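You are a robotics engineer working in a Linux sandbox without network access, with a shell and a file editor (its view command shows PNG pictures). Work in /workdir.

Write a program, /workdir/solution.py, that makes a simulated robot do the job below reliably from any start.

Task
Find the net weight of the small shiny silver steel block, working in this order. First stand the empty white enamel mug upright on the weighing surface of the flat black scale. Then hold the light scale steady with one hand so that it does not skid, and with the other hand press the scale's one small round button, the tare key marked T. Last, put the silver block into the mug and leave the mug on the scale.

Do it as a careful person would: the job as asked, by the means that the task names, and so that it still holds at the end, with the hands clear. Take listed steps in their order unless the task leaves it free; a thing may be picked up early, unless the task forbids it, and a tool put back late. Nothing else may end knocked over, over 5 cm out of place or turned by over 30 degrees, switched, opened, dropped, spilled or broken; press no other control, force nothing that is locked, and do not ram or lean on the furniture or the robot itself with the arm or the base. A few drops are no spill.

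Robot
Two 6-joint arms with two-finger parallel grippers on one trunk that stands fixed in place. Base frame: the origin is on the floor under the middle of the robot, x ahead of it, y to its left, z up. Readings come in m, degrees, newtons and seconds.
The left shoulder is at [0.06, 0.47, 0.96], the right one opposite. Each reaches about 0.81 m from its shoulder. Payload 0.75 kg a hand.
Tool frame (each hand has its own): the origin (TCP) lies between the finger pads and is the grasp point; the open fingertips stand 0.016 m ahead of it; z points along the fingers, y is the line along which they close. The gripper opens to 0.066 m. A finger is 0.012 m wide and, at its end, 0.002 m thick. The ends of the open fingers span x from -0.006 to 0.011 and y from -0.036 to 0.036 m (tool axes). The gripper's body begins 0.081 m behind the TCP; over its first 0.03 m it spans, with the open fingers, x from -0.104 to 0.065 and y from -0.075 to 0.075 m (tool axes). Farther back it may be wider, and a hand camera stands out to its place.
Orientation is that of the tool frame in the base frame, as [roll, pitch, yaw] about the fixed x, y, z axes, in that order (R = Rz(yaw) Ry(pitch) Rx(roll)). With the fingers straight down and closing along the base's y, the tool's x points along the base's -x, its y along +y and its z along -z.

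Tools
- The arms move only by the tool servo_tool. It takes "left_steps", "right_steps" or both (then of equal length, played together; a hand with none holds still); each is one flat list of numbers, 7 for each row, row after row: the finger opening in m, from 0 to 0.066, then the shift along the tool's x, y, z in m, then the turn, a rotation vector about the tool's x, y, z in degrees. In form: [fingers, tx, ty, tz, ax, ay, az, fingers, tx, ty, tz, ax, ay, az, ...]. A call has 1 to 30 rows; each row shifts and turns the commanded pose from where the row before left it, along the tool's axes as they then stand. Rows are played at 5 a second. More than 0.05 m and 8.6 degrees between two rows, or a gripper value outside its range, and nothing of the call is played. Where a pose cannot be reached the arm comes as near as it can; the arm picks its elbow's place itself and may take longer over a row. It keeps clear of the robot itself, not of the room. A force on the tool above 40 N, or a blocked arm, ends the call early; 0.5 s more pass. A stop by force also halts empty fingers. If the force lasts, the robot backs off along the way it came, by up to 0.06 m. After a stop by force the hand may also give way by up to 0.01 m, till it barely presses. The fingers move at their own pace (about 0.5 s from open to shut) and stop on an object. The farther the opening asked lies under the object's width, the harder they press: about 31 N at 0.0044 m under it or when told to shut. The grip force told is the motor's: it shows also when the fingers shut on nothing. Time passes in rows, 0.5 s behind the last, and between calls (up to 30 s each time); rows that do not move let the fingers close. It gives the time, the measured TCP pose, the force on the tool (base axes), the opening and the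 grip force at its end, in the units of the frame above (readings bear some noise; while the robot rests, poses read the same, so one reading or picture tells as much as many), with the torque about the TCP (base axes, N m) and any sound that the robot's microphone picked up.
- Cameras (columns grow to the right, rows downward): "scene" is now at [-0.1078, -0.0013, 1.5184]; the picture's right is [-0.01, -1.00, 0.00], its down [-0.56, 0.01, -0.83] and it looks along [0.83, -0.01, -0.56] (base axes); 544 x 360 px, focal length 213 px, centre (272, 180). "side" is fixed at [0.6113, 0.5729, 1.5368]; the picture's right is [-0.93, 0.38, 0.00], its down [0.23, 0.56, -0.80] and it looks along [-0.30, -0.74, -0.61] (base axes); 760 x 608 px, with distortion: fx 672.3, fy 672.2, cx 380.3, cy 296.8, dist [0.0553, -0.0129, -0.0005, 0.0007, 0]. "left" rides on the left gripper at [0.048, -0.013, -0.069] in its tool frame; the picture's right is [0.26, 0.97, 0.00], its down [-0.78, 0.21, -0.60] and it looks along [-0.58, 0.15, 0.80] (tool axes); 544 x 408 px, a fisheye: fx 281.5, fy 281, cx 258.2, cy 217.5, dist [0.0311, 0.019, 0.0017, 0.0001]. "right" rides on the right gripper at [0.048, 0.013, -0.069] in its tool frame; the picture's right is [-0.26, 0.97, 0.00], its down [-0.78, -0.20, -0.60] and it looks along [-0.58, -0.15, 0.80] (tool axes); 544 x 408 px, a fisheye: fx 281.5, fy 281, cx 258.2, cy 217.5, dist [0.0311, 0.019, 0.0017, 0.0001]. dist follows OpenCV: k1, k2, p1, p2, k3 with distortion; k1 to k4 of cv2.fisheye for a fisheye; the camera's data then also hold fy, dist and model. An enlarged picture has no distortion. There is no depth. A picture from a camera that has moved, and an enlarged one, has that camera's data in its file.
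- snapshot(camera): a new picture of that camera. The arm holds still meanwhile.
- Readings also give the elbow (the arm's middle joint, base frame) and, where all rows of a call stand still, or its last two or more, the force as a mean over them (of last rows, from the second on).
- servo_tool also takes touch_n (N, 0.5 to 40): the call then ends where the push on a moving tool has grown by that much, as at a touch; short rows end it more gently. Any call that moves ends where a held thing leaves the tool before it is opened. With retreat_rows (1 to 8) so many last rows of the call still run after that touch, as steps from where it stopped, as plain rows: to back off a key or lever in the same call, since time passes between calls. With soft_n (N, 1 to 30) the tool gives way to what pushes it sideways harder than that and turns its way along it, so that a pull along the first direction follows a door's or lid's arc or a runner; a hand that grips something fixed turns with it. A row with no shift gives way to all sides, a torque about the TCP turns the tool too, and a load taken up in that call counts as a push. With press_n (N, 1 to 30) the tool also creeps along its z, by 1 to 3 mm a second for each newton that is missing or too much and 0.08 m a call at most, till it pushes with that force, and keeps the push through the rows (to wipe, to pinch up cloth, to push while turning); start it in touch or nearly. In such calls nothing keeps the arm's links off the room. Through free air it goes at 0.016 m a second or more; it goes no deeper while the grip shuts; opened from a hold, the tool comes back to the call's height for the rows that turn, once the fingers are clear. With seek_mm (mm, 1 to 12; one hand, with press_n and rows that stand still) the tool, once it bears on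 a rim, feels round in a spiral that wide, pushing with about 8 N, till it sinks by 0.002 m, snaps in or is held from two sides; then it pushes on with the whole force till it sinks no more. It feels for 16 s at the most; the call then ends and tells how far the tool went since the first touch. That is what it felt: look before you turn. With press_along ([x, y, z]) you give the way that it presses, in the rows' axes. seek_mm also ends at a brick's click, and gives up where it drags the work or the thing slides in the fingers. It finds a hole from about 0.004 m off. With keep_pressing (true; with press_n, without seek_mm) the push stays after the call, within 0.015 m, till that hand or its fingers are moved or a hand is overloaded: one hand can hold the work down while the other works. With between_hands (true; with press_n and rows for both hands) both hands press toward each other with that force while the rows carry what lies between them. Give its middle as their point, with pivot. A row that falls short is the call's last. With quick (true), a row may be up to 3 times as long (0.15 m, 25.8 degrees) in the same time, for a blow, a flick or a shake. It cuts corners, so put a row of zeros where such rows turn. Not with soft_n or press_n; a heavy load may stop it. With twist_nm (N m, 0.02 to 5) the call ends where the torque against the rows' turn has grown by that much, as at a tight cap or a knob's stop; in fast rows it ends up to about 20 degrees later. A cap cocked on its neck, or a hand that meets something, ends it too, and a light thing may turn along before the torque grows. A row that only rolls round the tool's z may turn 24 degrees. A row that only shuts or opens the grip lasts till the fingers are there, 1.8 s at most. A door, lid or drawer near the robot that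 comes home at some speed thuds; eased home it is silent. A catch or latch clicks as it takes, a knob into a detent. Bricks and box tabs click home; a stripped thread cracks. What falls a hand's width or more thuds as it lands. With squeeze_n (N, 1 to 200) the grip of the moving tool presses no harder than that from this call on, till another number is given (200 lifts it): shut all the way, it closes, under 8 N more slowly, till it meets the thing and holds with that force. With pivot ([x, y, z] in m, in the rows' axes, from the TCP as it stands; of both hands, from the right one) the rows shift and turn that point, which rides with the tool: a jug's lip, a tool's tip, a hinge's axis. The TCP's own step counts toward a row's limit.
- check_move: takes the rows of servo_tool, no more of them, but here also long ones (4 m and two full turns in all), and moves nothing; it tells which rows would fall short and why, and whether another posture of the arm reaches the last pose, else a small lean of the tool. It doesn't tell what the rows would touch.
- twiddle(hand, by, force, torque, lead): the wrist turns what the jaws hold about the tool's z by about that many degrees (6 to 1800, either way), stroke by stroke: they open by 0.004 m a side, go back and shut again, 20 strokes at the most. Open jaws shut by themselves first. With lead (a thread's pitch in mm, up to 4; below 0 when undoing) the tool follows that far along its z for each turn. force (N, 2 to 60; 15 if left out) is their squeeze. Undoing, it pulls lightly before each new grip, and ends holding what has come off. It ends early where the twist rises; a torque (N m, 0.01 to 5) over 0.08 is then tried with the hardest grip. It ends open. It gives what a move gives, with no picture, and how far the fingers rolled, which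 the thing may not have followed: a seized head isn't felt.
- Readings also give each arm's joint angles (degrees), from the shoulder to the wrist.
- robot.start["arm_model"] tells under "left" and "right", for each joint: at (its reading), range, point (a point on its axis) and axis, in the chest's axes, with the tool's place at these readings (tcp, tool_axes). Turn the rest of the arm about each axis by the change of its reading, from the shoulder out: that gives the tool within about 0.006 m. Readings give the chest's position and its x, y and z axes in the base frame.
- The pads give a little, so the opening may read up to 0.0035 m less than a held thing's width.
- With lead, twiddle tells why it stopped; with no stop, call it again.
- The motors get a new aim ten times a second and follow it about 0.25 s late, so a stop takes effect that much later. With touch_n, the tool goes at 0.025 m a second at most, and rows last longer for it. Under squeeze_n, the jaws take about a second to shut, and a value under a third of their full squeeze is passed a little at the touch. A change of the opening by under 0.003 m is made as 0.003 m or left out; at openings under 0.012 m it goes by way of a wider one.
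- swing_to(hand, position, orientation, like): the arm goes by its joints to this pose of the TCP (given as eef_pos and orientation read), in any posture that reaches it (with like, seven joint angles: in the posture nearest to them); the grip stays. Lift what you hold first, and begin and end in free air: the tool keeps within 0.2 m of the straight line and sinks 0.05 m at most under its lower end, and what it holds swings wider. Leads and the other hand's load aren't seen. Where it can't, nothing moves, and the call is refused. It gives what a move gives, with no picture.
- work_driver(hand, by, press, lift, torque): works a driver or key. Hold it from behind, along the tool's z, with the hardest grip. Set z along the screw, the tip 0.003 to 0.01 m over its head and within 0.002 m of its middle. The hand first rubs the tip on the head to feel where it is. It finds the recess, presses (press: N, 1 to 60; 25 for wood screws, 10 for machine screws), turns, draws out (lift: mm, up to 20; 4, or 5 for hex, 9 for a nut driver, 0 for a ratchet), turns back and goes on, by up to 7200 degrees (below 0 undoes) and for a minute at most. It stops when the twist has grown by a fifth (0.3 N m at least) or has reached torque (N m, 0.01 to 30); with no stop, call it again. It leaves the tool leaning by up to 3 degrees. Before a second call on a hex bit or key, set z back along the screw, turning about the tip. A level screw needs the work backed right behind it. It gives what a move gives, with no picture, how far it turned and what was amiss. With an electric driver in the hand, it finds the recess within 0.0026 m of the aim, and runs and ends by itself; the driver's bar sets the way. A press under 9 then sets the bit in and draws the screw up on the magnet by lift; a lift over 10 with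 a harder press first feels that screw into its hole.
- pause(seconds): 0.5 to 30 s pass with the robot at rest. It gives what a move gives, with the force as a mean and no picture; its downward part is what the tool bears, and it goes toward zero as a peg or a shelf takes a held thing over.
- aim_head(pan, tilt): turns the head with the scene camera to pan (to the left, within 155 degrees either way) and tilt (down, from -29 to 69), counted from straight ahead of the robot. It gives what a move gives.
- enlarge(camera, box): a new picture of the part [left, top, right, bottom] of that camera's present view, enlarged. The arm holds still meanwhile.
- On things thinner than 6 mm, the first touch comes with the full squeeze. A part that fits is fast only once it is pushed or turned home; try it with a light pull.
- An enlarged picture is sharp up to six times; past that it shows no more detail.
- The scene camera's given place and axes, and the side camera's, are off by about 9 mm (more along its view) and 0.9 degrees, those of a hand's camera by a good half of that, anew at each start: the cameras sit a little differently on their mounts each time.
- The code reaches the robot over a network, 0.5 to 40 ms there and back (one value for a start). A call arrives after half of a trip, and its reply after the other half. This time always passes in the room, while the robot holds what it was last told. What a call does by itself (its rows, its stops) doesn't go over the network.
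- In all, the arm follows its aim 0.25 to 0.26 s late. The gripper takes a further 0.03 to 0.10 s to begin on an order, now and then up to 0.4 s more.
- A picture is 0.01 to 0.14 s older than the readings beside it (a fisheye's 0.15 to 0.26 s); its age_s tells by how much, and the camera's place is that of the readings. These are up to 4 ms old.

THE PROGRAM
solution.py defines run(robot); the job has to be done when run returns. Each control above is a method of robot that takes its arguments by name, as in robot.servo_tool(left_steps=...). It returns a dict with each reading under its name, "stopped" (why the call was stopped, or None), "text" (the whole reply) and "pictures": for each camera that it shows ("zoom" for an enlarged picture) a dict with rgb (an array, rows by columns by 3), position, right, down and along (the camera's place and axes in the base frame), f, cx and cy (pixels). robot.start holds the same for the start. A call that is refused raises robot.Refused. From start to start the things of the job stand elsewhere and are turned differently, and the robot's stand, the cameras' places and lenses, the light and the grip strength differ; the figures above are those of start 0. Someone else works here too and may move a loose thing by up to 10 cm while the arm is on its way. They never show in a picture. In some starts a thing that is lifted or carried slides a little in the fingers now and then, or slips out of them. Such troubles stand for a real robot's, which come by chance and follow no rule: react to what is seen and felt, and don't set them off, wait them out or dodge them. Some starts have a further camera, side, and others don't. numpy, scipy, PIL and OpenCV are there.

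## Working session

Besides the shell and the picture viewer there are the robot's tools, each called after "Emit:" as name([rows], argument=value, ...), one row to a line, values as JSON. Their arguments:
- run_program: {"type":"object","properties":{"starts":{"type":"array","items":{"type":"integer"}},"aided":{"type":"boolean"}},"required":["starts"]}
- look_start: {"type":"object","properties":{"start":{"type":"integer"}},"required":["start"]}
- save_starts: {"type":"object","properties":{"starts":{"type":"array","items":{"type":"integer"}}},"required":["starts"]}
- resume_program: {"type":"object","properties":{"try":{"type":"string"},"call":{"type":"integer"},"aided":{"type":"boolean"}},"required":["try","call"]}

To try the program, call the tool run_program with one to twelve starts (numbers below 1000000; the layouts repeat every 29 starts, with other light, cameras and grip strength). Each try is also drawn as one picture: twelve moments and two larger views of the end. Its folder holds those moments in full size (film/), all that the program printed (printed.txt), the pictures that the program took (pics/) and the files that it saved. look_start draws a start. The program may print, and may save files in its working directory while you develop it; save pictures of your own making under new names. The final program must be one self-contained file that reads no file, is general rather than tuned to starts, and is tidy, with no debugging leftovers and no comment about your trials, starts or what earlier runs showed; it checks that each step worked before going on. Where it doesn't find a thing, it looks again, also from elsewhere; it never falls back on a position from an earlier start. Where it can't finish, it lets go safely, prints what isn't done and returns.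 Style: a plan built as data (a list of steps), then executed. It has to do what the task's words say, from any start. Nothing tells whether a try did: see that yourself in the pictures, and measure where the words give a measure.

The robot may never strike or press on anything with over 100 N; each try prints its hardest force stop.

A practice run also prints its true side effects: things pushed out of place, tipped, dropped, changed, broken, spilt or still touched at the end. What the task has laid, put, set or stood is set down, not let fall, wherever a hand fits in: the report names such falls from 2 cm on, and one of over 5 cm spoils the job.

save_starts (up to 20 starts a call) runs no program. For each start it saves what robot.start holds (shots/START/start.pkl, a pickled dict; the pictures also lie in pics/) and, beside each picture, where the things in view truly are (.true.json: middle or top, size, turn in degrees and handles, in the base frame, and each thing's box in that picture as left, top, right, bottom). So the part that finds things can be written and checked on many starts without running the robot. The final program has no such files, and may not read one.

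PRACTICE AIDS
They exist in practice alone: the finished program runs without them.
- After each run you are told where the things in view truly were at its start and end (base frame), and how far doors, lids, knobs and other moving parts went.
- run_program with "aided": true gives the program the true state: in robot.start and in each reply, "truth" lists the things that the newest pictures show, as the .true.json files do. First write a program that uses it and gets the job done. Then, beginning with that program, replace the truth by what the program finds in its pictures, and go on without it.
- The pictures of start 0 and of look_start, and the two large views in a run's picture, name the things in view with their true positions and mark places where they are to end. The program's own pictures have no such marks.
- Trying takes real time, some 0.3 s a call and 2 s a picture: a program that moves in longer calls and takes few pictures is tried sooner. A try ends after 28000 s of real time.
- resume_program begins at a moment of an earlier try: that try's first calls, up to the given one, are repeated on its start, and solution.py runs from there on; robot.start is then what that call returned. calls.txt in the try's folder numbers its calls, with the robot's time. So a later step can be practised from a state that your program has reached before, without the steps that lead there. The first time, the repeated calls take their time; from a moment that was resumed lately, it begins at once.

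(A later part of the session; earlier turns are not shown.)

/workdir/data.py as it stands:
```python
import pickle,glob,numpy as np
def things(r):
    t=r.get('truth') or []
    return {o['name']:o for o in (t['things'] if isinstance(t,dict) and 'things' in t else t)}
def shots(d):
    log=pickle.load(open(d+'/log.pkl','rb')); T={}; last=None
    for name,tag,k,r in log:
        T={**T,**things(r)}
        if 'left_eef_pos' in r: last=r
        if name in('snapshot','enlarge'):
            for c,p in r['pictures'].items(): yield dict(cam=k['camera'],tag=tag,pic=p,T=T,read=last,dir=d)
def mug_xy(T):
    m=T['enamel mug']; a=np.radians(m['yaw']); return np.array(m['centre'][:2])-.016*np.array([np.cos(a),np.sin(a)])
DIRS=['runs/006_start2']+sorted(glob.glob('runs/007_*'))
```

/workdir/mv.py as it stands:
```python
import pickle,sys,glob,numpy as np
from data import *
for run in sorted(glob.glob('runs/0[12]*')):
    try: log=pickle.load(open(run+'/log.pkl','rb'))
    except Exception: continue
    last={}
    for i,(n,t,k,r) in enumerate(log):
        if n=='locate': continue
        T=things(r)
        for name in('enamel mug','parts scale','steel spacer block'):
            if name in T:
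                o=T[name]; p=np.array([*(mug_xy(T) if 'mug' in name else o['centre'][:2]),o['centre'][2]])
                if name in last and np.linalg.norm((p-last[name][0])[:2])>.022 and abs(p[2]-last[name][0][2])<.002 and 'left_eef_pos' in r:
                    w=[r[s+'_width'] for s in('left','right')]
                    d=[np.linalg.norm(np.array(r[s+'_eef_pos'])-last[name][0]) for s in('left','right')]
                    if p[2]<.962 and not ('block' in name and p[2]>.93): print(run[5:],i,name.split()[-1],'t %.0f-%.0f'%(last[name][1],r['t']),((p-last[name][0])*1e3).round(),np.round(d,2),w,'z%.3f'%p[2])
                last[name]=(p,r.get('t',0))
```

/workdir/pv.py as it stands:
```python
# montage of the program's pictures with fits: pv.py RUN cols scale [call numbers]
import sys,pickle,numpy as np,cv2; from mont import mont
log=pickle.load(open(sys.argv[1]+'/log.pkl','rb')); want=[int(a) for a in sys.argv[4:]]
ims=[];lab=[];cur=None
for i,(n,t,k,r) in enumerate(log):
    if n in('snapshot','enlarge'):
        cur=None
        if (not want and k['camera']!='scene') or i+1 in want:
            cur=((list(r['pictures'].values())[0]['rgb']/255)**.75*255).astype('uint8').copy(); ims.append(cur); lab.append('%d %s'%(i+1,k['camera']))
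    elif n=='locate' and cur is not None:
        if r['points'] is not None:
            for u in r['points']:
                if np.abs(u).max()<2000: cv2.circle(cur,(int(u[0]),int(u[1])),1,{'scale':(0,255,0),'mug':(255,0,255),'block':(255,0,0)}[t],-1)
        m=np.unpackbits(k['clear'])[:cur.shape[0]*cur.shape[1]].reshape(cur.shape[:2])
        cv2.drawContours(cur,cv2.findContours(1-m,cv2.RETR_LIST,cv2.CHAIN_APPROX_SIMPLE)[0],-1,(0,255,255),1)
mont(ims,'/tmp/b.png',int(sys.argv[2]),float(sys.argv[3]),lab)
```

Emit:
run_program(starts=[125,129,131,135,136,138,139,140,141,142,143], aided=true)

```text
start 125: the program ran to its end; ended at 288 s after 186 calls; force stops 0; side effects: none; picture: runs/024_start125/film.png
truly, at the start (base frame, m): enamel mug middle [0.505, -0.089, 0.94], turned 74.0 degrees; parts scale pan top [0.575, 0.107, 0.918], turned 97.0 degrees; parts scale middle [0.593, 0.109, 0.909], turned 97.0 degrees; parts scale tare button middle [0.672, 0.174, 0.919], slid to -0.0 (shut 0.0, open 0.002); steel spacer block middle [0.425, 0.223, 0.907], turned -9.0 degrees; wire splice with sleeve middle [0.5, -0.55, 0.907], turned 100.0 degrees; tinned lug on a board middle [0.5, -0.37, 0.911], turned -90.0 degrees; solder spool middle [0.6, -0.403, 0.914], turned -90.0 degrees; dial gauge plunger middle [0.65, -0.29, 1.054], slid to -0.0 (shut 0.0, open 0.03); tapper spindle middle [0.56, -0.81, 1.06], slid to 0.0 (shut 0.0, open 0.012)
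truly, at the end (base frame, m): enamel mug middle [0.557, 0.111, 0.958], turned 90.0 degrees; parts scale pan top [0.575, 0.107, 0.918], turned 97.0 degrees; parts scale middle [0.593, 0.109, 0.909], turned 97.0 degrees; parts scale tare button middle [0.672, 0.174, 0.919], slid to -0.0 (shut 0.0, open 0.002); steel spacer block middle [0.57, 0.084, 0.942], turned 146.0 degrees; powder coated bracket middle [0.44, 0.55, 0.917], turned 100.0 degrees; wire splice with sleeve middle [0.5, -0.55, 0.907], turned 100.0 degrees; tinned lug on a board middle [0.5, -0.37, 0.911], turned -90.0 degrees; gummed carburetor middle [0.52, 0.65, 0.926], turned 105.0 degrees; solder spool middle [0.6, -0.403, 0.914], turned -90.0 degrees
truly, parts that move: parts scale tare button slides from 0 (shut) to 2 (open) mm: -0 at the start, -0 to 1.7 on the way, -0 at the end; dial gauge plunger slides from 0 (shut) to 30 (open) mm: -0 at the start, -0 to -0 on the way, -0 at the end; tapper spindle slides from 0 (shut) to 12 (open) mm: 0 at the start, 0 to 0 on the way, 0 at the end; paint shaker switch turns from 0 (shut) to 50 (open) degrees: -0 at the start, -0 to -0 on the way, -0 at the end; screwdriver drawer slides from 0 (shut) to 328 (open) mm: -0 at the start, -0 to -0 on the way, -0 at the end; soldering station dial turns from 0 (shut) to 200 (open) degrees: 0 at the start, 0 to 0 on the way, 0 at the end; tape drawer slides from 0 (shut) to 328 (open) mm: 0 at the start, 0 to 0 on the way, 0 at the end; paint shaker cradle turns from -40 (shut) to 40 (open) degrees: -40 at the start, -40 to -40 on the way, -40 at the end
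Trying to stand the mug on the scale: the mug is not where it was
Done; the display shows a net weight of 140 g.

start 129: the program ran to its end; ended at 217 s after 144 calls; force stops 0; side effects: none; picture: runs/024_start129/film.png
truly, at the start (base frame, m): enamel mug middle [0.43, -0.133, 0.94], turned -178.0 degrees; parts scale pan top [0.359, 0.103, 0.918], turned 90.0 degrees; parts scale middle [0.377, 0.103, 0.909], turned 90.0 degrees; hydraulic shop press middle [-2.18, -0.57, 0.765], turned 90.0 degrees; parts scale tare button middle [0.463, 0.158, 0.919], slid to -0.0 (shut 0.0, open 0.002); steel spacer block middle [0.314, -0.052, 0.907], turned 19.0 degrees; finishing rag middle [0.533, 0.264, 0.902], its own corners [[0.613, 0.228, 0.901], [0.609, 0.228, 0.903], [0.46, 0.231, 0.901], [0.457, 0.234, 0.901]], 55% lying open; powder coated bracket middle [0.34, 0.45, 0.917], turned 100.0 degrees
truly, at the end (base frame, m): enamel mug middle [0.34, 0.087, 0.958], turned -151.0 degrees; parts scale pan top [0.359, 0.103, 0.918], turned 90.0 degrees; parts scale middle [0.377, 0.103, 0.909], turned 90.0 degrees; hydraulic shop press middle [-2.18, -0.57, 0.765], turned 90.0 degrees; parts scale tare button middle [0.463, 0.158, 0.919], slid to -0.0 (shut 0.0, open 0.002); steel spacer block middle [0.356, 0.09, 0.929], turned 42.0 degrees; powder coated bracket middle [0.34, 0.45, 0.917], turned 100.0 degrees; tinned lug on a board middle [0.4, -0.47, 0.911], turned -90.0 degrees; gummed carburetor middle [0.42, 0.55, 0.926], turned 105.0 degrees; dial gauge plunger middle [0.55, -0.39, 1.054], slid to -0.0 (shut 0.0, open 0.03); wire splice with sleeve middle [0.4, -0.65, 0.907], turned 100.0 degrees; solder spool middle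 [0.5, -0.503, 0.914], turned -90.0 degrees; dial gauge stand middle [0.563, -0.39, 0.995], turned -90.0 degrees; finishing rag middle [0.533, 0.264, 0.902], its own corners [[0.613, 0.228, 0.901], [0.609, 0.228, 0.903], [0.46, 0.231, 0.901], [0.457, 0.234, 0.901]], 55% lying open; rusty coat hook middle [0.4, 0.8, 0.919], turned 110.0 degrees
truly, parts that move: parts scale tare button slides from 0 (shut) to 2 (open) mm: -0 at the start, -0 to 0.8 on the way, -0 at the end; dial gauge plunger slides from 0 (shut) to 30 (open) mm: -0 at the start, -0 to -0 on the way, -0 at the end; paint shaker switch turns from 0 (shut) to 50 (open) degrees: -0 at the start, -0 to -0 on the way, -0 at the end; tape drawer slides from 0 (shut) to 328 (open) mm: 0 at the start, 0 to 0 on the way, 0 at the end; paint shaker cradle turns from -40 (shut) to 40 (open) degrees: -40 at the start, -40 to -40 on the way, -40 at the end; screwdriver drawer slides from 0 (shut) to 328 (open) mm: 0 at the start, 0 to 0 on the way, 0 at the end; soldering station dial turns from 0 (shut) to 200 (open) degrees: 0 at the start, 0 to 0 on the way, 0 at the end; ultrasonic cleaner switch turns from 0 (shut) to 50 (open) degrees: -0 at the start, -0 to -0 on the way, -0 at the end
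Done; the display shows a net weight of 140 g.

start 131: the program ran to its end; ended at 235 s after 166 calls; force stops 0; side effects: none; picture: runs/024_start131/film.png
truly, at the start (base frame, m): enamel mug middle [0.51, -0.097, 0.94], turned 64.0 degrees; parts scale pan top [0.531, 0.194, 0.918], turned -56.0 degrees; parts scale middle [0.516, 0.184, 0.909], turned -56.0 degrees; hydraulic shop press middle [-2.08, -0.47, 0.765], turned 90.0 degrees; parts scale tare button middle [0.476, 0.09, 0.919], slid to -0.0 (shut 0.0, open 0.002); steel spacer block middle [0.474, 0.013, 0.907], turned 140.0 degrees; wire splice with sleeve middle [0.5, -0.55, 0.907], turned 100.0 degrees; tinned lug on a board middle [0.5, -0.37, 0.911], turned -90.0 degrees; solder spool middle [0.6, -0.403, 0.914], turned -90.0 degrees; dial gauge plunger middle [0.65, -0.29, 1.054], slid to -0.0 (shut 0.0, open 0.03)
truly, at the end (base frame, m): enamel mug middle [0.531, 0.203, 0.958], turned 78.0 degrees; parts scale pan top [0.531, 0.194, 0.918], turned -56.0 degrees; parts scale middle [0.516, 0.184, 0.909], turned -56.0 degrees; hydraulic shop press middle [-2.08, -0.47, 0.765], turned 90.0 degrees; parts scale tare button middle [0.476, 0.09, 0.919], slid to -0.0 (shut 0.0, open 0.002); steel spacer block middle [0.538, 0.182, 0.929], turned 152.0 degrees; powder coated bracket middle [0.44, 0.55, 0.917], turned 100.0 degrees; wire splice with sleeve middle [0.5, -0.55, 0.907], turned 100.0 degrees; tinned lug on a board middle [0.5, -0.37, 0.911], turned -90.0 degrees; gummed carburetor middle [0.52, 0.65, 0.926], turned 105.0 degrees; solder spool middle [0.6, -0.403, 0.914], turned -90.0 degrees
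truly, parts that move: parts scale tare button slides from 0 (shut) to 2 (open) mm: -0 at the start, -0 to 2 on the way, -0 at the end; dial gauge plunger slides from 0 (shut) to 30 (open) mm: -0 at the start, -0 to -0 on the way, -0 at the end; paint shaker switch turns from 0 (shut) to 50 (open) degrees: -0 at the start, -0 to -0 on the way, -0 at the end; screwdriver drawer slides from 0 (shut) to 328 (open) mm: -0 at the start, -0 to -0 on the way, -0 at the end; soldering station dial turns from 0 (shut) to 200 (open) degrees: 0 at the start, 0 to 0 on the way, 0 at the end; tape drawer slides from 0 (shut) to 328 (open) mm: 0 at the start, 0 to 0 on the way, 0 at the end; ultrasonic cleaner switch turns from 0 (shut) to 50 (open) degrees: -0 at the start, -0 to -0 on the way, -0 at the end; paint shaker cradle turns from -40 (shut) to 40 (open) degrees: -40 at the start, -40 to -40 on the way, -40 at the end
Trying to put the block into the mug: the block can't be brought to its place
Done; the display shows a net weight of 140 g.

start 135: the program ran to its end; ended at 185 s after 123 calls; force stops 0; side effects: none; picture: runs/024_start135/film.png
truly, at the start (base frame, m): enamel mug middle [0.372, -0.02, 0.94], turned 142.0 degrees; parts scale pan top [0.524, 0.17, 0.918], turned 176.0 degrees; parts scale middle [0.525, 0.188, 0.909], turned 176.0 degrees; hydraulic shop press middle [-2.18, -0.47, 0.765], turned 90.0 degrees; parts scale tare button middle [0.476, 0.278, 0.919], slid to -0.0 (shut 0.0, open 0.002); steel spacer block middle [0.382, 0.159, 0.907], turned -145.0 degrees; wire splice with sleeve middle [0.4, -0.55, 0.907], turned 100.0 degrees; tinned lug on a board middle [0.4, -0.37, 0.911], turned -90.0 degrees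; dial gauge plunger middle [0.55, -0.29, 1.054], slid to -0.0 (shut 0.0, open 0.03); solder spool middle [0.5, -0.403, 0.914], turned -90.0 degrees; tapper spindle middle [0.46, -0.81, 1.06], slid to 0.0 (shut 0.0, open 0.012); dial gauge stand middle [0.563, -0.29, 0.995], turned -90.0 degrees; finishing rag middle [0.533, 0.364, 0.902], its own corners [[0.613, 0.328, 0.901], [0.609, 0.328, 0.903], [0.46, 0.331, 0.901], [0.457, 0.334, 0.901]], 55% lying open; powder coated bracket middle [0.34, 0.55, 0.917], turned 100.0 degrees; tapper crank middle [0.46, -0.869, 1.151], turned to 0.0 degrees (shut 0.0, open 4320.0)
truly, at the end (base frame, m): enamel mug middle [0.514, 0.173, 0.958], turned -162.0 degrees; parts scale pan top [0.525, 0.171, 0.918], turned 176.0 degrees; parts scale middle [0.526, 0.189, 0.909], turned 176.0 degrees; hydraulic shop press middle [-2.18, -0.47, 0.765], turned 90.0 degrees; parts scale tare button middle [0.477, 0.278, 0.919], slid to -0.0 (shut 0.0, open 0.002); steel spacer block middle [0.539, 0.171, 0.929], turned -38.0 degrees; powder coated bracket middle [0.34, 0.55, 0.917], turned 100.0 degrees; wire splice with sleeve middle [0.4, -0.55, 0.907], turned 100.0 degrees; tinned lug on a board middle [0.4, -0.37, 0.911], turned -90.0 degrees; gummed carburetor middle [0.42, 0.65, 0.926], turned 105.0 degrees; solder spool middle [0.5, -0.403, 0.914], turned -90.0 degrees; dial gauge plunger middle [0.55, -0.29, 1.054], slid to -0.0 (shut 0.0, open 0.03); finishing rag middle [0.533, 0.364, 0.902], its own corners [[0.613, 0.328, 0.901], [0.609, 0.328, 0.903], [0.46, 0.331, 0.901], [0.457, 0.334, 0.901]], 55% lying open; tapper spindle middle [0.46, -0.81, 1.06], slid to 0.0 (shut 0.0, open 0.012); dial gauge stand middle [0.563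, -0.29, 0.995], turned -90.0 degrees; tapper crank middle [0.46, -0.869, 1.151], turned to 0.0 degrees (shut 0.0, open 4320.0)
truly, parts that move: parts scale tare button slides from 0 (shut) to 2 (open) mm: -0 at the start, -0 to 2 on the way, -0 at the end; dial gauge plunger slides from 0 (shut) to 30 (open) mm: -0 at the start, -0 to -0 on the way, -0 at the end; tapper spindle slides from 0 (shut) to 12 (open) mm: 0 at the start, 0 to 0 on the way, 0 at the end; tapper crank turns from 0 (shut) to 4320 (open) degrees: 0 at the start, 0 to 0 on the way, 0 at the end; paint shaker switch turns from 0 (shut) to 50 (open) degrees: -0 at the start, -0 to -0 on the way, -0 at the end; paint shaker cradle turns from -40 (shut) to 40 (open) degrees: -40 at the start, -40 to -40 on the way, -40 at the end; ultrasonic cleaner switch turns from 0 (shut) to 50 (open) degrees: -0 at the start, -0 to -0 on the way, -0 at the end; tape drawer slides from 0 (shut) to 328 (open) mm: 0 at the start, 0 to 0 on the way, 0 at the end
Done; the display shows a net weight of 140 g.

start 136: the program ran to its end; ended at 265 s after 174 calls; force stops 0; side effects: none; picture: runs/024_start136/film.png
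truly, at the start (base frame, m): enamel mug middle [0.348, -0.019, 0.94], turned -170.0 degrees; parts scale pan top [0.503, 0.217, 0.918], turned 11.0 degrees; parts scale middle [0.506, 0.199, 0.909], turned 11.0 degrees; hydraulic shop press middle [-2.18, -0.47, 0.765], turned 90.0 degrees; parts scale tare button middle [0.577, 0.125, 0.919], slid to -0.0 (shut 0.0, open 0.002); steel spacer block middle [0.344, 0.098, 0.907], turned 107.0 degrees; wire splice with sleeve middle [0.4, -0.55, 0.907], turned 100.0 degrees; tinned lug on a board middle [0.4, -0.37, 0.911], turned -90.0 degrees; dial gauge plunger middle [0.55, -0.29, 1.054], slid to -0.0 (shut 0.0, open 0.03); solder spool middle [0.5, -0.403, 0.914], turned -90.0 degrees; dial gauge stand middle [0.563, -0.29, 0.995], turned -90.0 degrees; tapper spindle middle [0.46, -0.81, 1.06], slid to 0.0 (shut 0.0, open 0.012); finishing rag middle [0.533, 0.364, 0.902], its own corners [[0.613, 0.328, 0.901], [0.609, 0.328, 0.903], [0.46, 0.331, 0.901], [0.457, 0.334, 0.901]], 55% lying open; powder coated bracket middle [0.34, 0.55, 0.917], turned 100.0 degrees; tapper crank middle [0.46, -0.869, 1.151], turned to 0.0 degrees (shut 0.0, open 4320.0)
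truly, at the end (base frame, m): enamel mug middle [0.481, 0.223, 0.958], turned -119.0 degrees; parts scale pan top [0.503, 0.217, 0.918], turned 11.0 degrees; parts scale middle [0.506, 0.199, 0.909], turned 11.0 degrees; hydraulic shop press middle [-2.18, -0.47, 0.765], turned 90.0 degrees; parts scale tare button middle [0.577, 0.125, 0.919], slid to -0.0 (shut 0.0, open 0.002); steel spacer block middle [0.488, 0.231, 0.929], turned 167.0 degrees; powder coated bracket middle [0.34, 0.55, 0.917], turned 100.0 degrees; wire splice with sleeve middle [0.4, -0.55, 0.907], turned 100.0 degrees; tinned lug on a board middle [0.4, -0.37, 0.911], turned -90.0 degrees; gummed carburetor middle [0.42, 0.65, 0.926], turned 105.0 degrees; solder spool middle [0.5, -0.403, 0.914], turned -90.0 degrees; dial gauge plunger middle [0.55, -0.29, 1.054], slid to -0.0 (shut 0.0, open 0.03); finishing rag middle [0.533, 0.364, 0.902], its own corners [[0.613, 0.328, 0.901], [0.609, 0.328, 0.903], [0.46, 0.331, 0.901], [0.457, 0.334, 0.901]], 55% lying open; tapper spindle middle [0.46, -0.81, 1.06], slid to 0.0 (shut 0.0, open 0.012); dial gauge stand middle [0.563, -0.29, 0.995], turned -90.0 degrees
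truly, parts that move: parts scale tare button slides from 0 (shut) to 2 (open) mm: -0 at the start, -0 to 0.9 on the way, -0 at the end; dial gauge plunger slides from 0 (shut) to 30 (open) mm: -0 at the start, -0 to -0 on the way, -0 at the end; tapper spindle slides from 0 (shut) to 12 (open) mm: 0 at the start, 0 to 0 on the way, 0 at the end; tapper crank turns from 0 (shut) to 4320 (open) degrees: 0 at the start, 0 to 0 on the way, 0 at the end; paint shaker switch turns from 0 (shut) to 50 (open) degrees: -0 at the start, -0 to -0 on the way, -0 at the end; paint shaker cradle turns from -40 (shut) to 40 (open) degrees: -40 at the start, -40 to -40 on the way, -40 at the end; ultrasonic cleaner switch turns from 0 (shut) to 50 (open) degrees: -0 at the start, -0 to -0 on the way, -0 at the end; tape drawer slides from 0 (shut) to 328 (open) mm: 0 at the start, 0 to 0 on the way, 0 at the end
Trying to stand the mug on the scale: the mug is not where it was
Trying to stand the mug on the scale: the mug is not where it was
Done; the display shows a net weight of 140 g.

start 138: the program ran to its end; ended at 227 s after 156 calls; force stops 0; side effects: none; picture: runs/024_start138/film.png
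truly, at the start (base frame, m): enamel mug middle [0.396, -0.15, 0.94], turned -138.0 degrees; parts scale pan top [0.43, 0.121, 0.918], turned -88.0 degrees; parts scale middle [0.412, 0.12, 0.909], turned -88.0 degrees; hydraulic shop press middle [-2.18, -0.57, 0.765], turned 90.0 degrees; parts scale tare button middle [0.328, 0.062, 0.919], slid to -0.0 (shut 0.0, open 0.002); steel spacer block middle [0.335, -0.014, 0.907], turned 53.0 degrees; finishing rag middle [0.533, 0.264, 0.902], its own corners [[0.613, 0.228, 0.901], [0.609, 0.228, 0.903], [0.46, 0.231, 0.901], [0.457, 0.234, 0.901]], 55% lying open; dial gauge plunger middle [0.55, -0.39, 1.054], slid to -0.0 (shut 0.0, open 0.03); powder coated bracket middle [0.34, 0.45, 0.917], turned 100.0 degrees; tinned lug on a board middle [0.4, -0.47, 0.911], turned -90.0 degrees
truly, at the end (base frame, m): enamel mug middle [0.448, 0.113, 0.958], turned -3.0 degrees; parts scale pan top [0.43, 0.121, 0.918], turned -88.0 degrees; parts scale middle [0.412, 0.12, 0.909], turned -88.0 degrees; hydraulic shop press middle [-2.18, -0.57, 0.765], turned 90.0 degrees; parts scale tare button middle [0.328, 0.062, 0.919], slid to -0.0 (shut 0.0, open 0.002); steel spacer block middle [0.441, 0.107, 0.929], turned 140.0 degrees; powder coated bracket middle [0.34, 0.45, 0.917], turned 100.0 degrees; tinned lug on a board middle [0.4, -0.47, 0.911], turned -90.0 degrees; gummed carburetor middle [0.42, 0.55, 0.926], turned 105.0 degrees; dial gauge plunger middle [0.55, -0.39, 1.054], slid to -0.0 (shut 0.0, open 0.03); wire splice with sleeve middle [0.4, -0.65, 0.907], turned 100.0 degrees; solder spool middle [0.5, -0.503, 0.914], turned -90.0 degrees; dial gauge stand middle [0.563, -0.39, 0.995], turned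 -90.0 degrees; finishing rag middle [0.533, 0.264, 0.902], its own corners [[0.613, 0.228, 0.901], [0.609, 0.228, 0.903], [0.46, 0.231, 0.901], [0.457, 0.234, 0.901]], 55% lying open; rusty coat hook middle [0.4, 0.8, 0.919], turned 110.0 degrees
truly, parts that move: parts scale tare button slides from 0 (shut) to 2 (open) mm: -0 at the start, -0 to 1.3 on the way, -0 at the end; dial gauge plunger slides from 0 (shut) to 30 (open) mm: -0 at the start, -0 to -0 on the way, -0 at the end; paint shaker switch turns from 0 (shut) to 50 (open) degrees: -0 at the start, -0 to -0 on the way, -0 at the end; tape drawer slides from 0 (shut) to 328 (open) mm: 0 at the start, 0 to 0 on the way, 0 at the end; paint shaker cradle turns from -40 (shut) to 40 (open) degrees: -40 at the start, -40 to -40 on the way, -40 at the end; screwdriver drawer slides from 0 (shut) to 328 (open) mm: -0 at the start, -0 to -0 on the way, -0 at the end; soldering station dial turns from 0 (shut) to 200 (open) degrees: 0 at the start, 0 to 0 on the way, 0 at the end; ultrasonic cleaner switch turns from 0 (shut) to 50 (open) degrees: -0 at the start, -0 to -0 on the way, -0 at the end
Done; the display shows a net weight of 140 g.

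start 139: the program ran to its end; ended at 250 s after 166 calls; force stops 0; side effects: none; picture: runs/024_start139/film.png
truly, at the start (base frame, m): enamel mug middle [0.4, -0.243, 0.94], turned -142.0 degrees; parts scale pan top [0.531, 0.067, 0.918], turned -96.0 degrees; parts scale middle [0.513, 0.069, 0.909], turned -96.0 degrees; hydraulic shop press middle [-2.18, -0.62, 0.765], turned 90.0 degrees; parts scale tare button middle [0.422, 0.022, 0.919], slid to -0.0 (shut 0.0, open 0.002); steel spacer block middle [0.303, -0.13, 0.907], turned -23.0 degrees; gummed carburetor middle [0.42, 0.5, 0.926], turned 105.0 degrees; powder coated bracket middle [0.34, 0.4, 0.917], turned 100.0 degrees; rusty coat hook middle [0.4, 0.75, 0.919], turned 110.0 degrees; soldering iron lead middle [0.624, -0.294, 0.906]; finishing rag middle [0.533, 0.214, 0.902], its own corners [[0.613, 0.178, 0.901], [0.609, 0.178, 0.903], [0.46, 0.181, 0.901], [0.457, 0.184, 0.901]], 55% lying open; dial gauge stand middle [0.563, -0.44, 0.995], turned -90.0 degrees; tinned lug on a board middle [0.4, -0.52, 0.911], turned -90.0 degrees
truly, at the end (base frame, m): enamel mug middle [0.533, 0.06, 0.958], turned -91.0 degrees; parts scale pan top [0.531, 0.067, 0.918], turned -96.0 degrees; parts scale middle [0.513, 0.069, 0.909], turned -96.0 degrees; hydraulic shop press middle [-2.18, -0.62, 0.765], turned 90.0 degrees; parts scale tare button middle [0.422, 0.022, 0.919], slid to -0.0 (shut 0.0, open 0.002); steel spacer block middle [0.547, 0.067, 0.942], turned 140.0 degrees; powder coated bracket middle [0.34, 0.4, 0.917], turned 100.0 degrees; gummed carburetor middle [0.42, 0.5, 0.926], turned 105.0 degrees; tinned lug on a board middle [0.4, -0.52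, 0.911], turned -90.0 degrees; dial gauge plunger middle [0.55, -0.44, 1.054], slid to -0.0 (shut 0.0, open 0.03); solder spool middle [0.5, -0.553, 0.914], turned -90.0 degrees; wire splice with sleeve middle [0.4, -0.7, 0.907], turned 100.0 degrees; dial gauge stand middle [0.563, -0.44, 0.995], turned -90.0 degrees; rusty coat hook middle [0.4, 0.75, 0.919], turned 110.0 degrees
truly, parts that move: parts scale tare button slides from 0 (shut) to 2 (open) mm: -0 at the start, -0 to 0.8 on the way, -0 at the end; dial gauge plunger slides from 0 (shut) to 30 (open) mm: -0 at the start, -0 to -0 on the way, -0 at the end; paint shaker switch turns from 0 (shut) to 50 (open) degrees: -0 at the start, -0 to -0 on the way, -0 at the end; tape drawer slides from 0 (shut) to 328 (open) mm: 0 at the start, 0 to 0 on the way, 0 at the end; paint shaker cradle turns from -40 (shut) to 40 (open) degrees: -40 at the start, -40 to -40 on the way, -40 at the end; ultrasonic cleaner switch turns from 0 (shut) to 50 (open) degrees: -0 at the start, -0 to -0 on the way, -0 at the end; screwdriver drawer slides from 0 (shut) to 328 (open) mm: -0 at the start, -0 to -0 on the way, -0 at the end; soldering station dial turns from 0 (shut) to 200 (open) degrees: 0 at the start, 0 to 0 on the way, 0 at the end
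Trying to stand the mug on the scale: the mug is not where it was
Done; the display shows a net weight of 140 g.

start 140: the program ran to its end; ended at 225 s after 159 calls; force stops 0; side effects: none; picture: runs/024_start140/film.png
truly, at the start (base frame, m): enamel mug middle [0.506, -0.138, 0.94], turned -115.0 degrees; parts scale pan top [0.617, 0.098, 0.918], turned -114.0 degrees; parts scale middle [0.6, 0.105, 0.909], turned -114.0 degrees; parts scale tare button middle [0.499, 0.089, 0.919], slid to -0.0 (shut 0.0, open 0.002); steel spacer block middle [0.396, 0.096, 0.907], turned 175.0 degrees; tinned lug on a board middle [0.5, -0.37, 0.911], turned -90.0 degrees; dial gauge plunger middle [0.65, -0.29, 1.054], slid to -0.0 (shut 0.0, open 0.03)
truly, at the end (base frame, m): enamel mug middle [0.615, 0.103, 0.958], turned -80.0 degrees; parts scale pan top [0.617, 0.098, 0.918], turned -114.0 degrees; parts scale middle [0.6, 0.105, 0.909], turned -114.0 degrees; parts scale tare button middle [0.499, 0.089, 0.919], slid to -0.0 (shut 0.0, open 0.002); steel spacer block middle [0.627, 0.112, 0.942], turned -30.0 degrees; powder coated bracket middle [0.44, 0.55, 0.917], turned 100.0 degrees; wire splice with sleeve middle [0.5, -0.55, 0.907], turned 100.0 degrees; tinned lug on a board middle [0.5, -0.37, 0.911], turned -90.0 degrees; gummed carburetor middle [0.52, 0.65, 0.926], turned 105.0 degrees; solder spool middle [0.6, -0.403, 0.914], turned -90.0 degrees; dial gauge plunger middle [0.65, -0.29, 1.054], slid to -0.0 (shut 0.0, open 0.03)
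truly, parts that move: parts scale tare button slides from 0 (shut) to 2 (open) mm: -0 at the start, -0 to 0.9 on the way, -0 at the end; dial gauge plunger slides from 0 (shut) to 30 (open) mm: -0 at the start, -0 to -0 on the way, -0 at the end; paint shaker switch turns from 0 (shut) to 50 (open) degrees: -0 at the start, -0 to -0 on the way, -0 at the end; screwdriver drawer slides from 0 (shut) to 328 (open) mm: -0 at the start, -0 to -0 on the way, -0 at the end; soldering station dial turns from 0 (shut) to 200 (open) degrees: 0 at the start, 0 to 0 on the way, 0 at the end; tape drawer slides from 0 (shut) to 328 (open) mm: 0 at the start, 0 to 0 on the way, 0 at the end; paint shaker cradle turns from -40 (shut) to 40 (open) degrees: -40 at the start, -40 to -40 on the way, -40 at the end; ultrasonic cleaner switch turns from 0 (shut) to 50 (open) degrees: -0 at the start, -0 to -0 on the way, -0 at the end
Done; the display shows a net weight of 140 g.

start 141: the program ran to its end; ended at 362 s after 236 calls; force stops 0; side effects: none; picture: runs/024_start141/film.png
truly, at the start (base frame, m): enamel mug middle [0.463, -0.072, 0.94], turned -11.0 degrees; parts scale pan top [0.607, 0.127, 0.918], turned 180.0 degrees; parts scale middle [0.607, 0.145, 0.909], turned 180.0 degrees; hydraulic shop press middle [-2.13, -0.52, 0.765], turned 90.0 degrees; parts scale tare button middle [0.552, 0.231, 0.919], slid to -0.0 (shut 0.0, open 0.002); steel spacer block middle [0.418, 0.086, 0.907], turned 156.0 degrees; tinned lug on a board middle [0.45, -0.42, 0.911], turned -90.0 degrees; wire splice with sleeve middle [0.45, -0.6, 0.907], turned 100.0 degrees; dial gauge plunger middle [0.6, -0.34, 1.054], slid to -0.0 (shut 0.0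, open 0.03); solder spool middle [0.55, -0.453, 0.914], turned -90.0 degrees; finishing rag middle [0.583, 0.314, 0.902], its own corners [[0.663, 0.278, 0.901], [0.659, 0.278, 0.903], [0.51, 0.281, 0.901], [0.507, 0.284, 0.901]], 55% lying open; dial gauge stand middle [0.613, -0.34, 0.995], turned -90.0 degrees; powder coated bracket middle [0.39, 0.5, 0.917], turned 100.0 degrees
truly, at the end (base frame, m): enamel mug middle [0.616, 0.131, 0.958], turned 11.0 degrees; parts scale pan top [0.606, 0.132, 0.918], turned 178.0 degrees; parts scale middle [0.607, 0.15, 0.909], turned 178.0 degrees; hydraulic shop press middle [-2.13, -0.52, 0.765], turned 90.0 degrees; parts scale tare button middle [0.555, 0.238, 0.919], slid to -0.0 (shut 0.0, open 0.002); steel spacer block middle [0.612, 0.121, 0.929], turned 150.0 degrees; powder coated bracket middle [0.39, 0.5, 0.917], turned 100.0 degrees; tinned lug on a board middle [0.45, -0.42, 0.911], turned -90.0 degrees; gummed carburetor middle [0.47, 0.6, 0.926], turned 105.0 degrees; wire splice with sleeve middle [0.45, -0.6, 0.907], turned 100.0 degrees; dial gauge plunger middle [0.6, -0.34, 1.054], slid to -0.0 (shut 0.0, open 0.03); solder spool middle [0.55, -0.453, 0.914], turned -90.0 degrees; dial gauge stand middle [0.613, -0.34, 0.995], turned -90.0 degrees; finishing rag middle [0.583, 0.314, 0.902], its own corners [[0.663, 0.278, 0.901], [0.659, 0.278, 0.903], [0.51, 0.281, 0.901], [0.507, 0.284, 0.901]], 55% lying open
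truly, parts that move: parts scale tare button slides from 0 (shut) to 2 (open) mm: -0 at the start, -0 to 1.3 on the way, -0 at the end; dial gauge plunger slides from 0 (shut) to 30 (open) mm: -0 at the start, -0 to -0 on the way, -0 at the end; paint shaker switch turns from 0 (shut) to 50 (open) degrees: -0 at the start, -0 to -0 on the way, -0 at the end; ultrasonic cleaner switch turns from 0 (shut) to 50 (open) degrees: -0 at the start, -0 to -0 on the way, -0 at the end; tape drawer slides from 0 (shut) to 328 (open) mm: 0 at the start, 0 to 0 on the way, 0 at the end; paint shaker cradle turns from -40 (shut) to 40 (open) degrees: -40 at the start, -40 to -40 on the way, -40 at the end; screwdriver drawer slides from 0 (shut) to 328 (open) mm: -0 at the start, -0 to -0 on the way, -0 at the end; soldering station dial turns from 0 (shut) to 200 (open) degrees: 0 at the start, 0 to 0 on the way, 0 at the end
Trying to hold the scale and press its tare key: the scale is not where it was
Trying to hold the scale and press its tare key: the scale has been moved
Trying to hold the scale and press its tare key: the scale has been moved
Trying to put the block into the mug: the left arm was stopped: stopped in row 5 (left hand): the held thing left the tool; the commanded pose is now the measured one
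Done; the display shows a net weight of 140 g.

start 142: the program ran to its end; ended at 292 s after 179 calls; force stops 0; side effects: none; picture: runs/024_start142/film.png
truly, at the start (base frame, m): enamel mug middle [0.384, -0.086, 0.94], turned -14.0 degrees; parts scale pan top [0.496, 0.104, 0.918], turned 86.0 degrees; parts scale middle [0.514, 0.103, 0.909], turned 86.0 degrees; parts scale tare button middle [0.604, 0.152, 0.919], slid to -0.0 (shut 0.0, open 0.002); steel spacer block middle [0.315, 0.171, 0.907], turned -144.0 degrees; tinned lug on a board middle [0.4, -0.42, 0.911], turned -90.0 degrees; wire splice with sleeve middle [0.4, -0.6, 0.907], turned 100.0 degrees; dial gauge plunger middle [0.55, -0.34, 1.054], slid to -0.0 (shut 0.0, open 0.03); solder spool middle [0.5, -0.453, 0.914], turned -90.0 degrees; dial gauge stand middle [0.563, -0.34, 0.995], turned -90.0 degrees; finishing rag middle [0.533, 0.314, 0.902], its own corners [[0.613, 0.278, 0.901], [0.609, 0.278, 0.903], [0.46, 0.281, 0.901], [0.457, 0.284, 0.901]], 55% lying open; tapper spindle middle [0.46, -0.86, 1.06], slid to 0.0 (shut 0.0, open 0.012)
truly, at the end (base frame, m): enamel mug middle [0.486, 0.086, 0.958], turned -35.0 degrees; parts scale pan top [0.496, 0.104, 0.918], turned 86.0 degrees; parts scale middle [0.514, 0.103, 0.909], turned 86.0 degrees; parts scale tare button middle [0.604, 0.152, 0.919], slid to -0.0 (shut 0.0, open 0.002); steel spacer block middle [0.482, 0.082, 0.943], turned -39.0 degrees; powder coated bracket middle [0.34, 0.5, 0.917], turned 100.0 degrees; tinned lug on a board middle [0.4, -0.42, 0.911], turned -90.0 degrees; gummed carburetor middle [0.42, 0.6, 0.926], turned 105.0 degrees; wire splice with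 sleeve middle [0.4, -0.6, 0.907], turned 100.0 degrees; dial gauge plunger middle [0.55, -0.34, 1.054], slid to -0.0 (shut 0.0, open 0.03); solder spool middle [0.5, -0.453, 0.914], turned -90.0 degrees; dial gauge stand middle [0.563, -0.34, 0.995], turned -90.0 degrees; finishing rag middle [0.533, 0.314, 0.902], its own corners [[0.613, 0.278, 0.901], [0.609, 0.278, 0.903], [0.46, 0.281, 0.901], [0.457, 0.284, 0.901]], 55% lying open
truly, parts that move: parts scale tare button slides from 0 (shut) to 2 (open) mm: -0 at the start, -0 to 2 on the way, -0 at the end; dial gauge plunger slides from 0 (shut) to 30 (open) mm: -0 at the start, -0 to -0 on the way, -0 at the end; tapper spindle slides from 0 (shut) to 12 (open) mm: 0 at the start, 0 to 0 on the way, 0 at the end; paint shaker switch turns from 0 (shut) to 50 (open) degrees: -0 at the start, -0 to -0 on the way, -0 at the end; paint shaker cradle turns from -40 (shut) to 40 (open) degrees: -40 at the start, -40 to -40 on the way, -40 at the end; tape drawer slides from 0 (shut) to 328 (open) mm: 0 at the start, 0 to 0 on the way, 0 at the end; ultrasonic cleaner switch turns from 0 (shut) to 50 (open) degrees: -0 at the start, -0 to -0 on the way, -0 at the end; screwdriver drawer slides from 0 (shut) to 328 (open) mm: -0 at the start, -0 to -0 on the way, -0 at the end
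Trying to hold the scale and press its tare key: the scale has been moved
Trying to put the block into the mug: the block is not where it was
Done; the display shows a net weight of 140 g.

start 143: the program ran to its end; ended at 268 s after 179 calls; force stops 0; side effects: none; picture: runs/024_start143/film.png
truly, at the start (base frame, m): enamel mug middle [0.391, -0.147, 0.94], turned 148.0 degrees; parts scale pan top [0.472, 0.091, 0.918], turned 67.0 degrees; parts scale middle [0.489, 0.084, 0.909], turned 67.0 degrees; parts scale tare button middle [0.59, 0.101, 0.919], slid to -0.0 (shut 0.0, open 0.002); steel spacer block middle [0.324, 0.03, 0.907], turned 83.0 degrees; dial gauge plunger middle [0.55, -0.39, 1.054], slid to -0.0 (shut 0.0, open 0.03); finishing rag middle [0.533, 0.264, 0.902], its own corners [[0.613, 0.228, 0.901], [0.609, 0.228, 0.903], [0.46, 0.231, 0.901], [0.457, 0.234, 0.901]], 55% lying open; powder coated bracket middle [0.34, 0.45, 0.917], turned 100.0 degrees
truly, at the end (base frame, m): enamel mug middle [0.451, 0.097, 0.958], turned 162.0 degrees; parts scale pan top [0.472, 0.091, 0.918], turned 67.0 degrees; parts scale middle [0.489, 0.084, 0.909], turned 67.0 degrees; parts scale tare button middle [0.59, 0.101, 0.919], slid to -0.0 (shut 0.0, open 0.002); steel spacer block middle [0.475, 0.084, 0.929], turned 136.0 degrees; powder coated bracket middle [0.34, 0.45, 0.917], turned 100.0 degrees; gummed carburetor middle [0.42, 0.55, 0.926], turned 105.0 degrees; tinned lug on a board middle [0.4, -0.47, 0.911], turned -90.0 degrees; dial gauge plunger middle [0.55, -0.39, 1.054], slid to -0.0 (shut 0.0, open 0.03); wire splice with sleeve middle [0.4, -0.65, 0.907], turned 100.0 degrees; solder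 spool middle [0.5, -0.503, 0.914], turned -90.0 degrees; dial gauge stand middle [0.563, -0.39, 0.995], turned -90.0 degrees; finishing rag middle [0.533, 0.264, 0.902], its own corners [[0.613, 0.228, 0.901], [0.609, 0.228, 0.903], [0.46, 0.231, 0.901], [0.457, 0.234, 0.901]], 55% lying open; rusty coat hook middle [0.4, 0.8, 0.919], turned 110.0 degrees
truly, parts that move: parts scale tare button slides from 0 (shut) to 2 (open) mm: -0 at the start, -0 to 2 on the way, -0 at the end; dial gauge plunger slides from 0 (shut) to 30 (open) mm: -0 at the start, -0 to -0 on the way, -0 at the end; paint shaker switch turns from 0 (shut) to 50 (open) degrees: -0 at the start, -0 to -0 on the way, -0 at the end; tape drawer slides from 0 (shut) to 328 (open) mm: 0 at the start, 0 to 0 on the way, 0 at the end; paint shaker cradle turns from -40 (shut) to 40 (open) degrees: -40 at the start, -40 to -40 on the way, -40 at the end; screwdriver drawer slides from 0 (shut) to 328 (open) mm: -0 at the start, -0 to -0 on the way, -0 at the end; soldering station dial turns from 0 (shut) to 200 (open) degrees: 0 at the start, 0 to 0 on the way, 0 at the end; ultrasonic cleaner switch turns from 0 (shut) to 50 (open) degrees: -0 at the start, -0 to -0 on the way, -0 at the end
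Done; the display could not be read.
```

```bash
cd /workdir && ./sm 024; python3 mv.py | grep ^024; ./nv runs/024_start141 | sed -n 12,52p
```

```text
== runs/024_start125 186 calls
 27 28.1 MEASURE r mug FAILED; 27 28.1 SETBACK the mug is not where it was;180 200.8 READ weigh 0;241 276.3 MEASURE l scale FAILED;247 281.9 READ weigh 140;
== runs/024_start129 144 calls
129 145.8 READ weigh 0;193 209.0 READ weigh 140;
== runs/024_start131 166 calls
148 164.9 READ weigh 0;165 178.2 SETBACK the block can't be brought to its place;222 234.3 READ weigh 140;
== runs/024_start135 123 calls
113 127.2 READ weigh 0;167 183.6 READ weigh 140;
== runs/024_start136 174 calls
 27 23.1 MEASURE l mug FAILED; 27 23.1 SETBACK the mug is not where it was; 59 57.0 MEASURE l mug FAILED; 59 57.0 SETBACK the mug is not where it was;181 191.7 READ weigh 0;243 258.7 READ weigh 140;
== runs/024_start138 156 calls
153 171.3 READ weigh 0;209 225.1 READ weigh 140;
== runs/024_start139 166 calls
 27 26.9 MEASURE r mug FAILED; 27 26.9 SETBACK the mug is not where it was;172 191.6 READ weigh 0;229 248.6 READ weigh 140;
== runs/024_start140 159 calls
156 163.8 READ weigh 0;207 224.3 READ weigh 140;
== runs/024_start141 236 calls
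 74 72.7 MEASURE r scale FAILED; 74 72.7 SETBACK the scale is not where it was;141 141.4 SETBACK the scale has been moved;170 175.3 SETBACK the scale has been moved;237 256.5 READ weigh 0;269 297.1 !! servo_tool stopped in row 5 (left hand): the held thing left the tool; the commanded po;269 297.1 SETBACK the left arm was stopped: stopped in row 5 (left hand): the held thing left the to;278 308.1 READ weigh 0;330 360.1 READ weigh 140;
== runs/024_start142 179 calls
 76 84.4 SETBACK the scale has been moved;153 177.9 READ weigh 0;181 214.1 MEASURE l block FAILED;181 214.1 SETBACK the block is not where it was;246 285.7 READ weigh 140;
== runs/024_start143 179 calls
160 182.9 READ weigh 0;237 262.5 READ weigh None;
024_start125 22 mug t 26-27 [-62.   6.   0.] [0.66 0.08] [0.066, 0.066] z0.940
024_start136 21 mug t 0-21 [ 37. -42.   0.] [0.13 0.51] [0.0661, 0.0661] z0.940
024_start139 22 mug t 25-26 [ 2. 32.  0.] [0.75 0.09] [0.066, 0.066] z0.940
024_start139 23 mug t 26-27 [ 4. 63.  0.] [0.72 0.09] [0.066, 0.066] z0.940
024_start141 61 mug t 59-60 [-9. 53.  0.] [0.12 0.72] [0.0655, 0.0661] z0.958
024_start142 176 block t 213-214 [ 46. -49.   0.] [0.06 0.69] [0.0655, 0.0659] z0.907
 65 60.0 plan Tare 6.4 right True
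 74 72.7 MEASURE r scale FAILED scale [-7.7 -1.2 -9.7] -0.9 mug [ 3.7 -107. -9.6] 11.0 block [-7.2 -5.2 -8.5] -2.2
 74 72.7 SETBACK the scale is not where it was
 81 79.6 SURVEY scale [ 0.1 28. 0. ] 0.9 mug [ 4.1 28.7 -0.2] 149.0 block [ 0.9 24.2 1.1] -2.4 end 3.1
 87 85.8 MEASURE l scale ok scale [-1.2 0.9 0.9] -0.6 mug [-1.1 -1. 2.3] 149.0 block [-0.3 -2.9 2.1] -2.4
 93 89.6 MEASURE l mug ok scale [-1.2 0.9 0.9] -0.6 mug [-0.3 0.4 2.6] 149.0 block [-0.3 -2.9 2.1] -2.4
 93 89.6 plan Move 2.0 goal t36 grip t37
 99 94.3 MEASURE l mug ok scale [-1.2 0.9 0.9] -0.6 mug [3. 2.3 6.8] 149.0 block [-0.3 -2.9 2.1] -2.4
100 96.0 grip l (0.044,) w 0.0437 0.1 
105 101.5 grip l (0,) w 0.0053 23.3 
112 108.3 grip l ((0.03),) w 0.0301 0.1 
119 114.7 SURVEY scale [-1.6 27.9 0. ] 0.9 mug [ 3.7 29. -0.4] 157.0 block [-1. 23.8 1.2] -2.3 end 4.0
125 121.3 MEASURE r scale ok scale [-11.7 0.2 -9.7] -0.4 mug [ -6.4 1.3 -10.2] 157.0 block [-11.2 -3.8 -8.6] -2.3
132 128.7 MEASURE l scale ok scale [-0.9 -0.7 0.8] -0.6 mug [-2. -0.3 1.7] 157.0 block [-0.4 -4.7 2. ] -2.3
132 128.7 plan Tare 6.4 right True
141 141.4 MEASURE r scale ok scale [ 24.9 1.3 -14.6] -4.8 mug [ 23.9 1.6 -13.8] 157.0 block [ 25.5 -2.8 -13.4] -2.3
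141 141.4 SETBACK the scale has been moved
148 148.3 SURVEY scale [-1.5 27.9 0. ] 0.9 mug [ 3.9 29. -0.4] 157.0 block [-1. 23.9 1.2] -2.4 end 6.0
154 154.8 MEASURE r scale ok scale [-13. 1.5 -10.7] -0.0 mug [ -7.6 2.6 -11.1] 157.0 block [-12.5 -2.6 -9.5] -2.4
161 162.4 MEASURE l scale ok scale [-0.8 -0.7 1. ] -0.6 mug [-2. -0.3 1.9] 157.0 block [-0.3 -4.8 2.2] -2.4
161 162.4 plan Tare 6.4 right True
170 175.3 MEASURE r scale ok scale [ 24.7 4.3 -14.7] -2.0 mug [ 23.6 4.7 -13.9] 157.0 block [ 25.3 0.2 -13.5] -2.4
170 175.3 SETBACK the scale has been moved
177 182.2 SURVEY scale [-1.6 27.9 0. ] 0.9 mug [ 3.8 29. -0.4] 157.0 block [-1. 23.8 1.2] -2.4 end 7.9
183 188.7 MEASURE r scale ok scale [-12.9 2.7 -11.3] 0.2 mug [ -7.5 3.8 -11.7] 157.0 block [-12.3 -1.4 -10.1] -2.4
190 196.2 MEASURE l scale ok scale [-0.8 -0.8 1.3] -0.4 mug [-1.8 -0.2 1.9] 157.0 block [-0.2 -4.9 2.4] -2.4
190 196.2 plan Tare 6.4 right True
199 209.1 MEASURE r scale ok scale [ 0.3 -0.9 -10.3] -3.8 mug [-0.7 -0.4 -9.7] 157.0 block [ 0.9 -5. -9.2] -2.4
212 221.6 MEASURE l scale ok scale [-0.5 -1.9 2.2] -0.5 mug [-1.5 -1.3 2.9] 157.0 block [ 0.1 -5. 3.4] -2.4
213 223.5 grip l (0,) w 0.0 16.3 
219 235.0 grip r (0, 2) w 0.0423 1.4 
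220 236.0 READ hold True w 0.0423 bear -23.6 scale [606. 149. 918.]
223 239.9 !! servo_tool None : click
223 239.9 READ press l True miss [ 1.4 0.8 -1.8] bear -1.7 F [-1.4, -0.1, 5.2] scale [607. 150. 918.]
225 242.0 READ hold True w 0.0388 bear -23.6 scale [607. 150. 918.]
226 243.8 grip r (0.066,) w 0.0658 0.1 
236 256.5 SURVEY scale [-3.1 27.4 0. ] 0.8 mug [ 2.4 28. -0.4] 159.0 block [-2. 23.6 1.2] -2.2 end 9.8
237 256.5 READ weigh 0 scale [607. 150. 918.]
241 256.5 SURVEY scale [-3. 27.4 0. ] 0.8 mug [ 2.4 28. -0.4] 159.0 block [-1.9 23.7 1.2] -2.3 end 10.7
247 267.2 MEASURE l scale ok scale [-1.2 -1. 1.3] -0.2 mug [-0.3 -1. 1.7] 159.0 block [-0.1 -4.8 2.4] -2.3
254 273.5 MEASURE l block ok scale [-1.2 -1. 1.3] -0.2 mug [-0.3 -1. 1.7] 159.0 block [-0.2 -4.1 4.9] -0.6
```

```bash
cd /workdir && python3 pv.py runs/024_start141 3 1 73 124 140 169 198 211; ./nv runs/024_start141 133 141;  ./nv runs/024_start141 191 199; ./nv runs/024_start142 66 76
```

```text
133 131.1 nudge l miss [-1. 0.1 -0.8] sag [ 0.1 1.5 -9.9] rot [-0.1 0.2 -0.1] F [-22.4, 14.6, -14.2] w 0.0661
137 140.3 nudge r miss [-1.7 1.1 -1.8] sag [-0.4 -2. -4. ] rot [-0.3 -0. -0.1] F [2.1, 2.2, 5.8] w 0.0661
137 140.3 travel r[t48 r10 s0.539] [505.9 33.1 953.5] sag [-0.4 -2. -4. ] rot [-0.3 -0. -0.1]
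140 141.4 locate scale 1.00 68/180 sd 5.5
141 141.4 locate mug None
141 141.4 MEASURE r scale ok scale [ 24.9 1.3 -14.6] -4.8 mug [ 23.9 1.6 -13.8] 157.0 block [ 25.5 -2.8 -13.4] -2.3
141 141.4 SETBACK the scale has been moved
191 198.6 nudge l miss [-0.9 0.3 -0.4] sag [ 0.6 2.3 -9.4] rot [ 0. 0.2 -0. ] F [-21.3, 13.6, -13.8] w 0.0661
195 208.1 nudge r miss [-1.7 1.2 -9.5] sag [-0.6 -0.1 -5.5] rot [-0.9 0.8 0.1] F [1.4, 2.4, 6.3] w 0.0661
195 208.1 travel r[t48 r10 s0.540] [505.2 35.2 951.9] sag [-0.6 -0.1 -5.5] rot [-0.9 0.8 0.1]
198 209.1 locate scale 0.69 29/180 sd 5.1
199 209.1 locate mug None
199 209.1 MEASURE r scale ok scale [ 0.3 -0.9 -10.3] -3.8 mug [-0.7 -0.4 -9.7] 157.0 block [ 0.9 -5. -9.2] -2.4
 66 70.6 locate scale 1.00 127/180 sd 0.4
 66 70.6 lean l seen [ 0.4 -0.3 1.9] sd [0.6 0.4 0.1] offs [ 0.1 -0.3 4.7 -0.4 2. ]
 67 70.6 locate mug 1.00 80/88 sd 0.2
 67 70.6 MEASURE l scale ok scale [1. 4.4 4. ] 0.6 mug [1.8 4.1 3.9] 5.0 block [-1.2 4.4 5.3] -2.3
 67 70.6 plan Tare 4.4 right False
 68 72.8 nudge l miss [ 0. -1.5 2.3] sag [-0.5 -1.9 -7.2] rot [-0.2 -0.4 0.1] F [-25.2, 12.8, -14.0] w 0.0659
 72 83.4 nudge r miss [ -1.1 -0.1 -11.7] sag [-1.6 -0.2 -4.7] rot [-0.8 1. -0. ] F [5.7, 2.7, 6.3] w 0.0659
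 72 83.4 travel r[t59 r-46 s0.555] [576.9 19. 969.7] sag [-1.6 -0.2 -4.7] rot [-0.8 1. -0. ]
 75 84.4 locate scale 0.73 91/180 sd 1.2
 76 84.4 locate mug None
 76 84.4 MEASURE r scale ok scale [-11.5 -21.2 3.1] -1.8 mug [-10.7 -21.5 2.9] 5.0 block [-13.7 -21.1 4.4] -2.3
 76 84.4 SETBACK the scale has been movedTraceback (most recent call last):
  File "/workdir/pv.py", line 16, in <module>
    mont(ims,'/tmp/b.png',int(sys.argv[2]),float(sys.argv[3]),lab)
    ~~~~^^^^^^^^^^^^^^^^^^^^^^^^^^^^^^^^^^^^^^^^^^^^^^^^^^^^^^^^^^
  File "/workdir/mont.py", line 6, in mont
    w=max(i.width for i in ims); h=max(i.height for i in ims)
ValueError: max() iterable argument is empty
```

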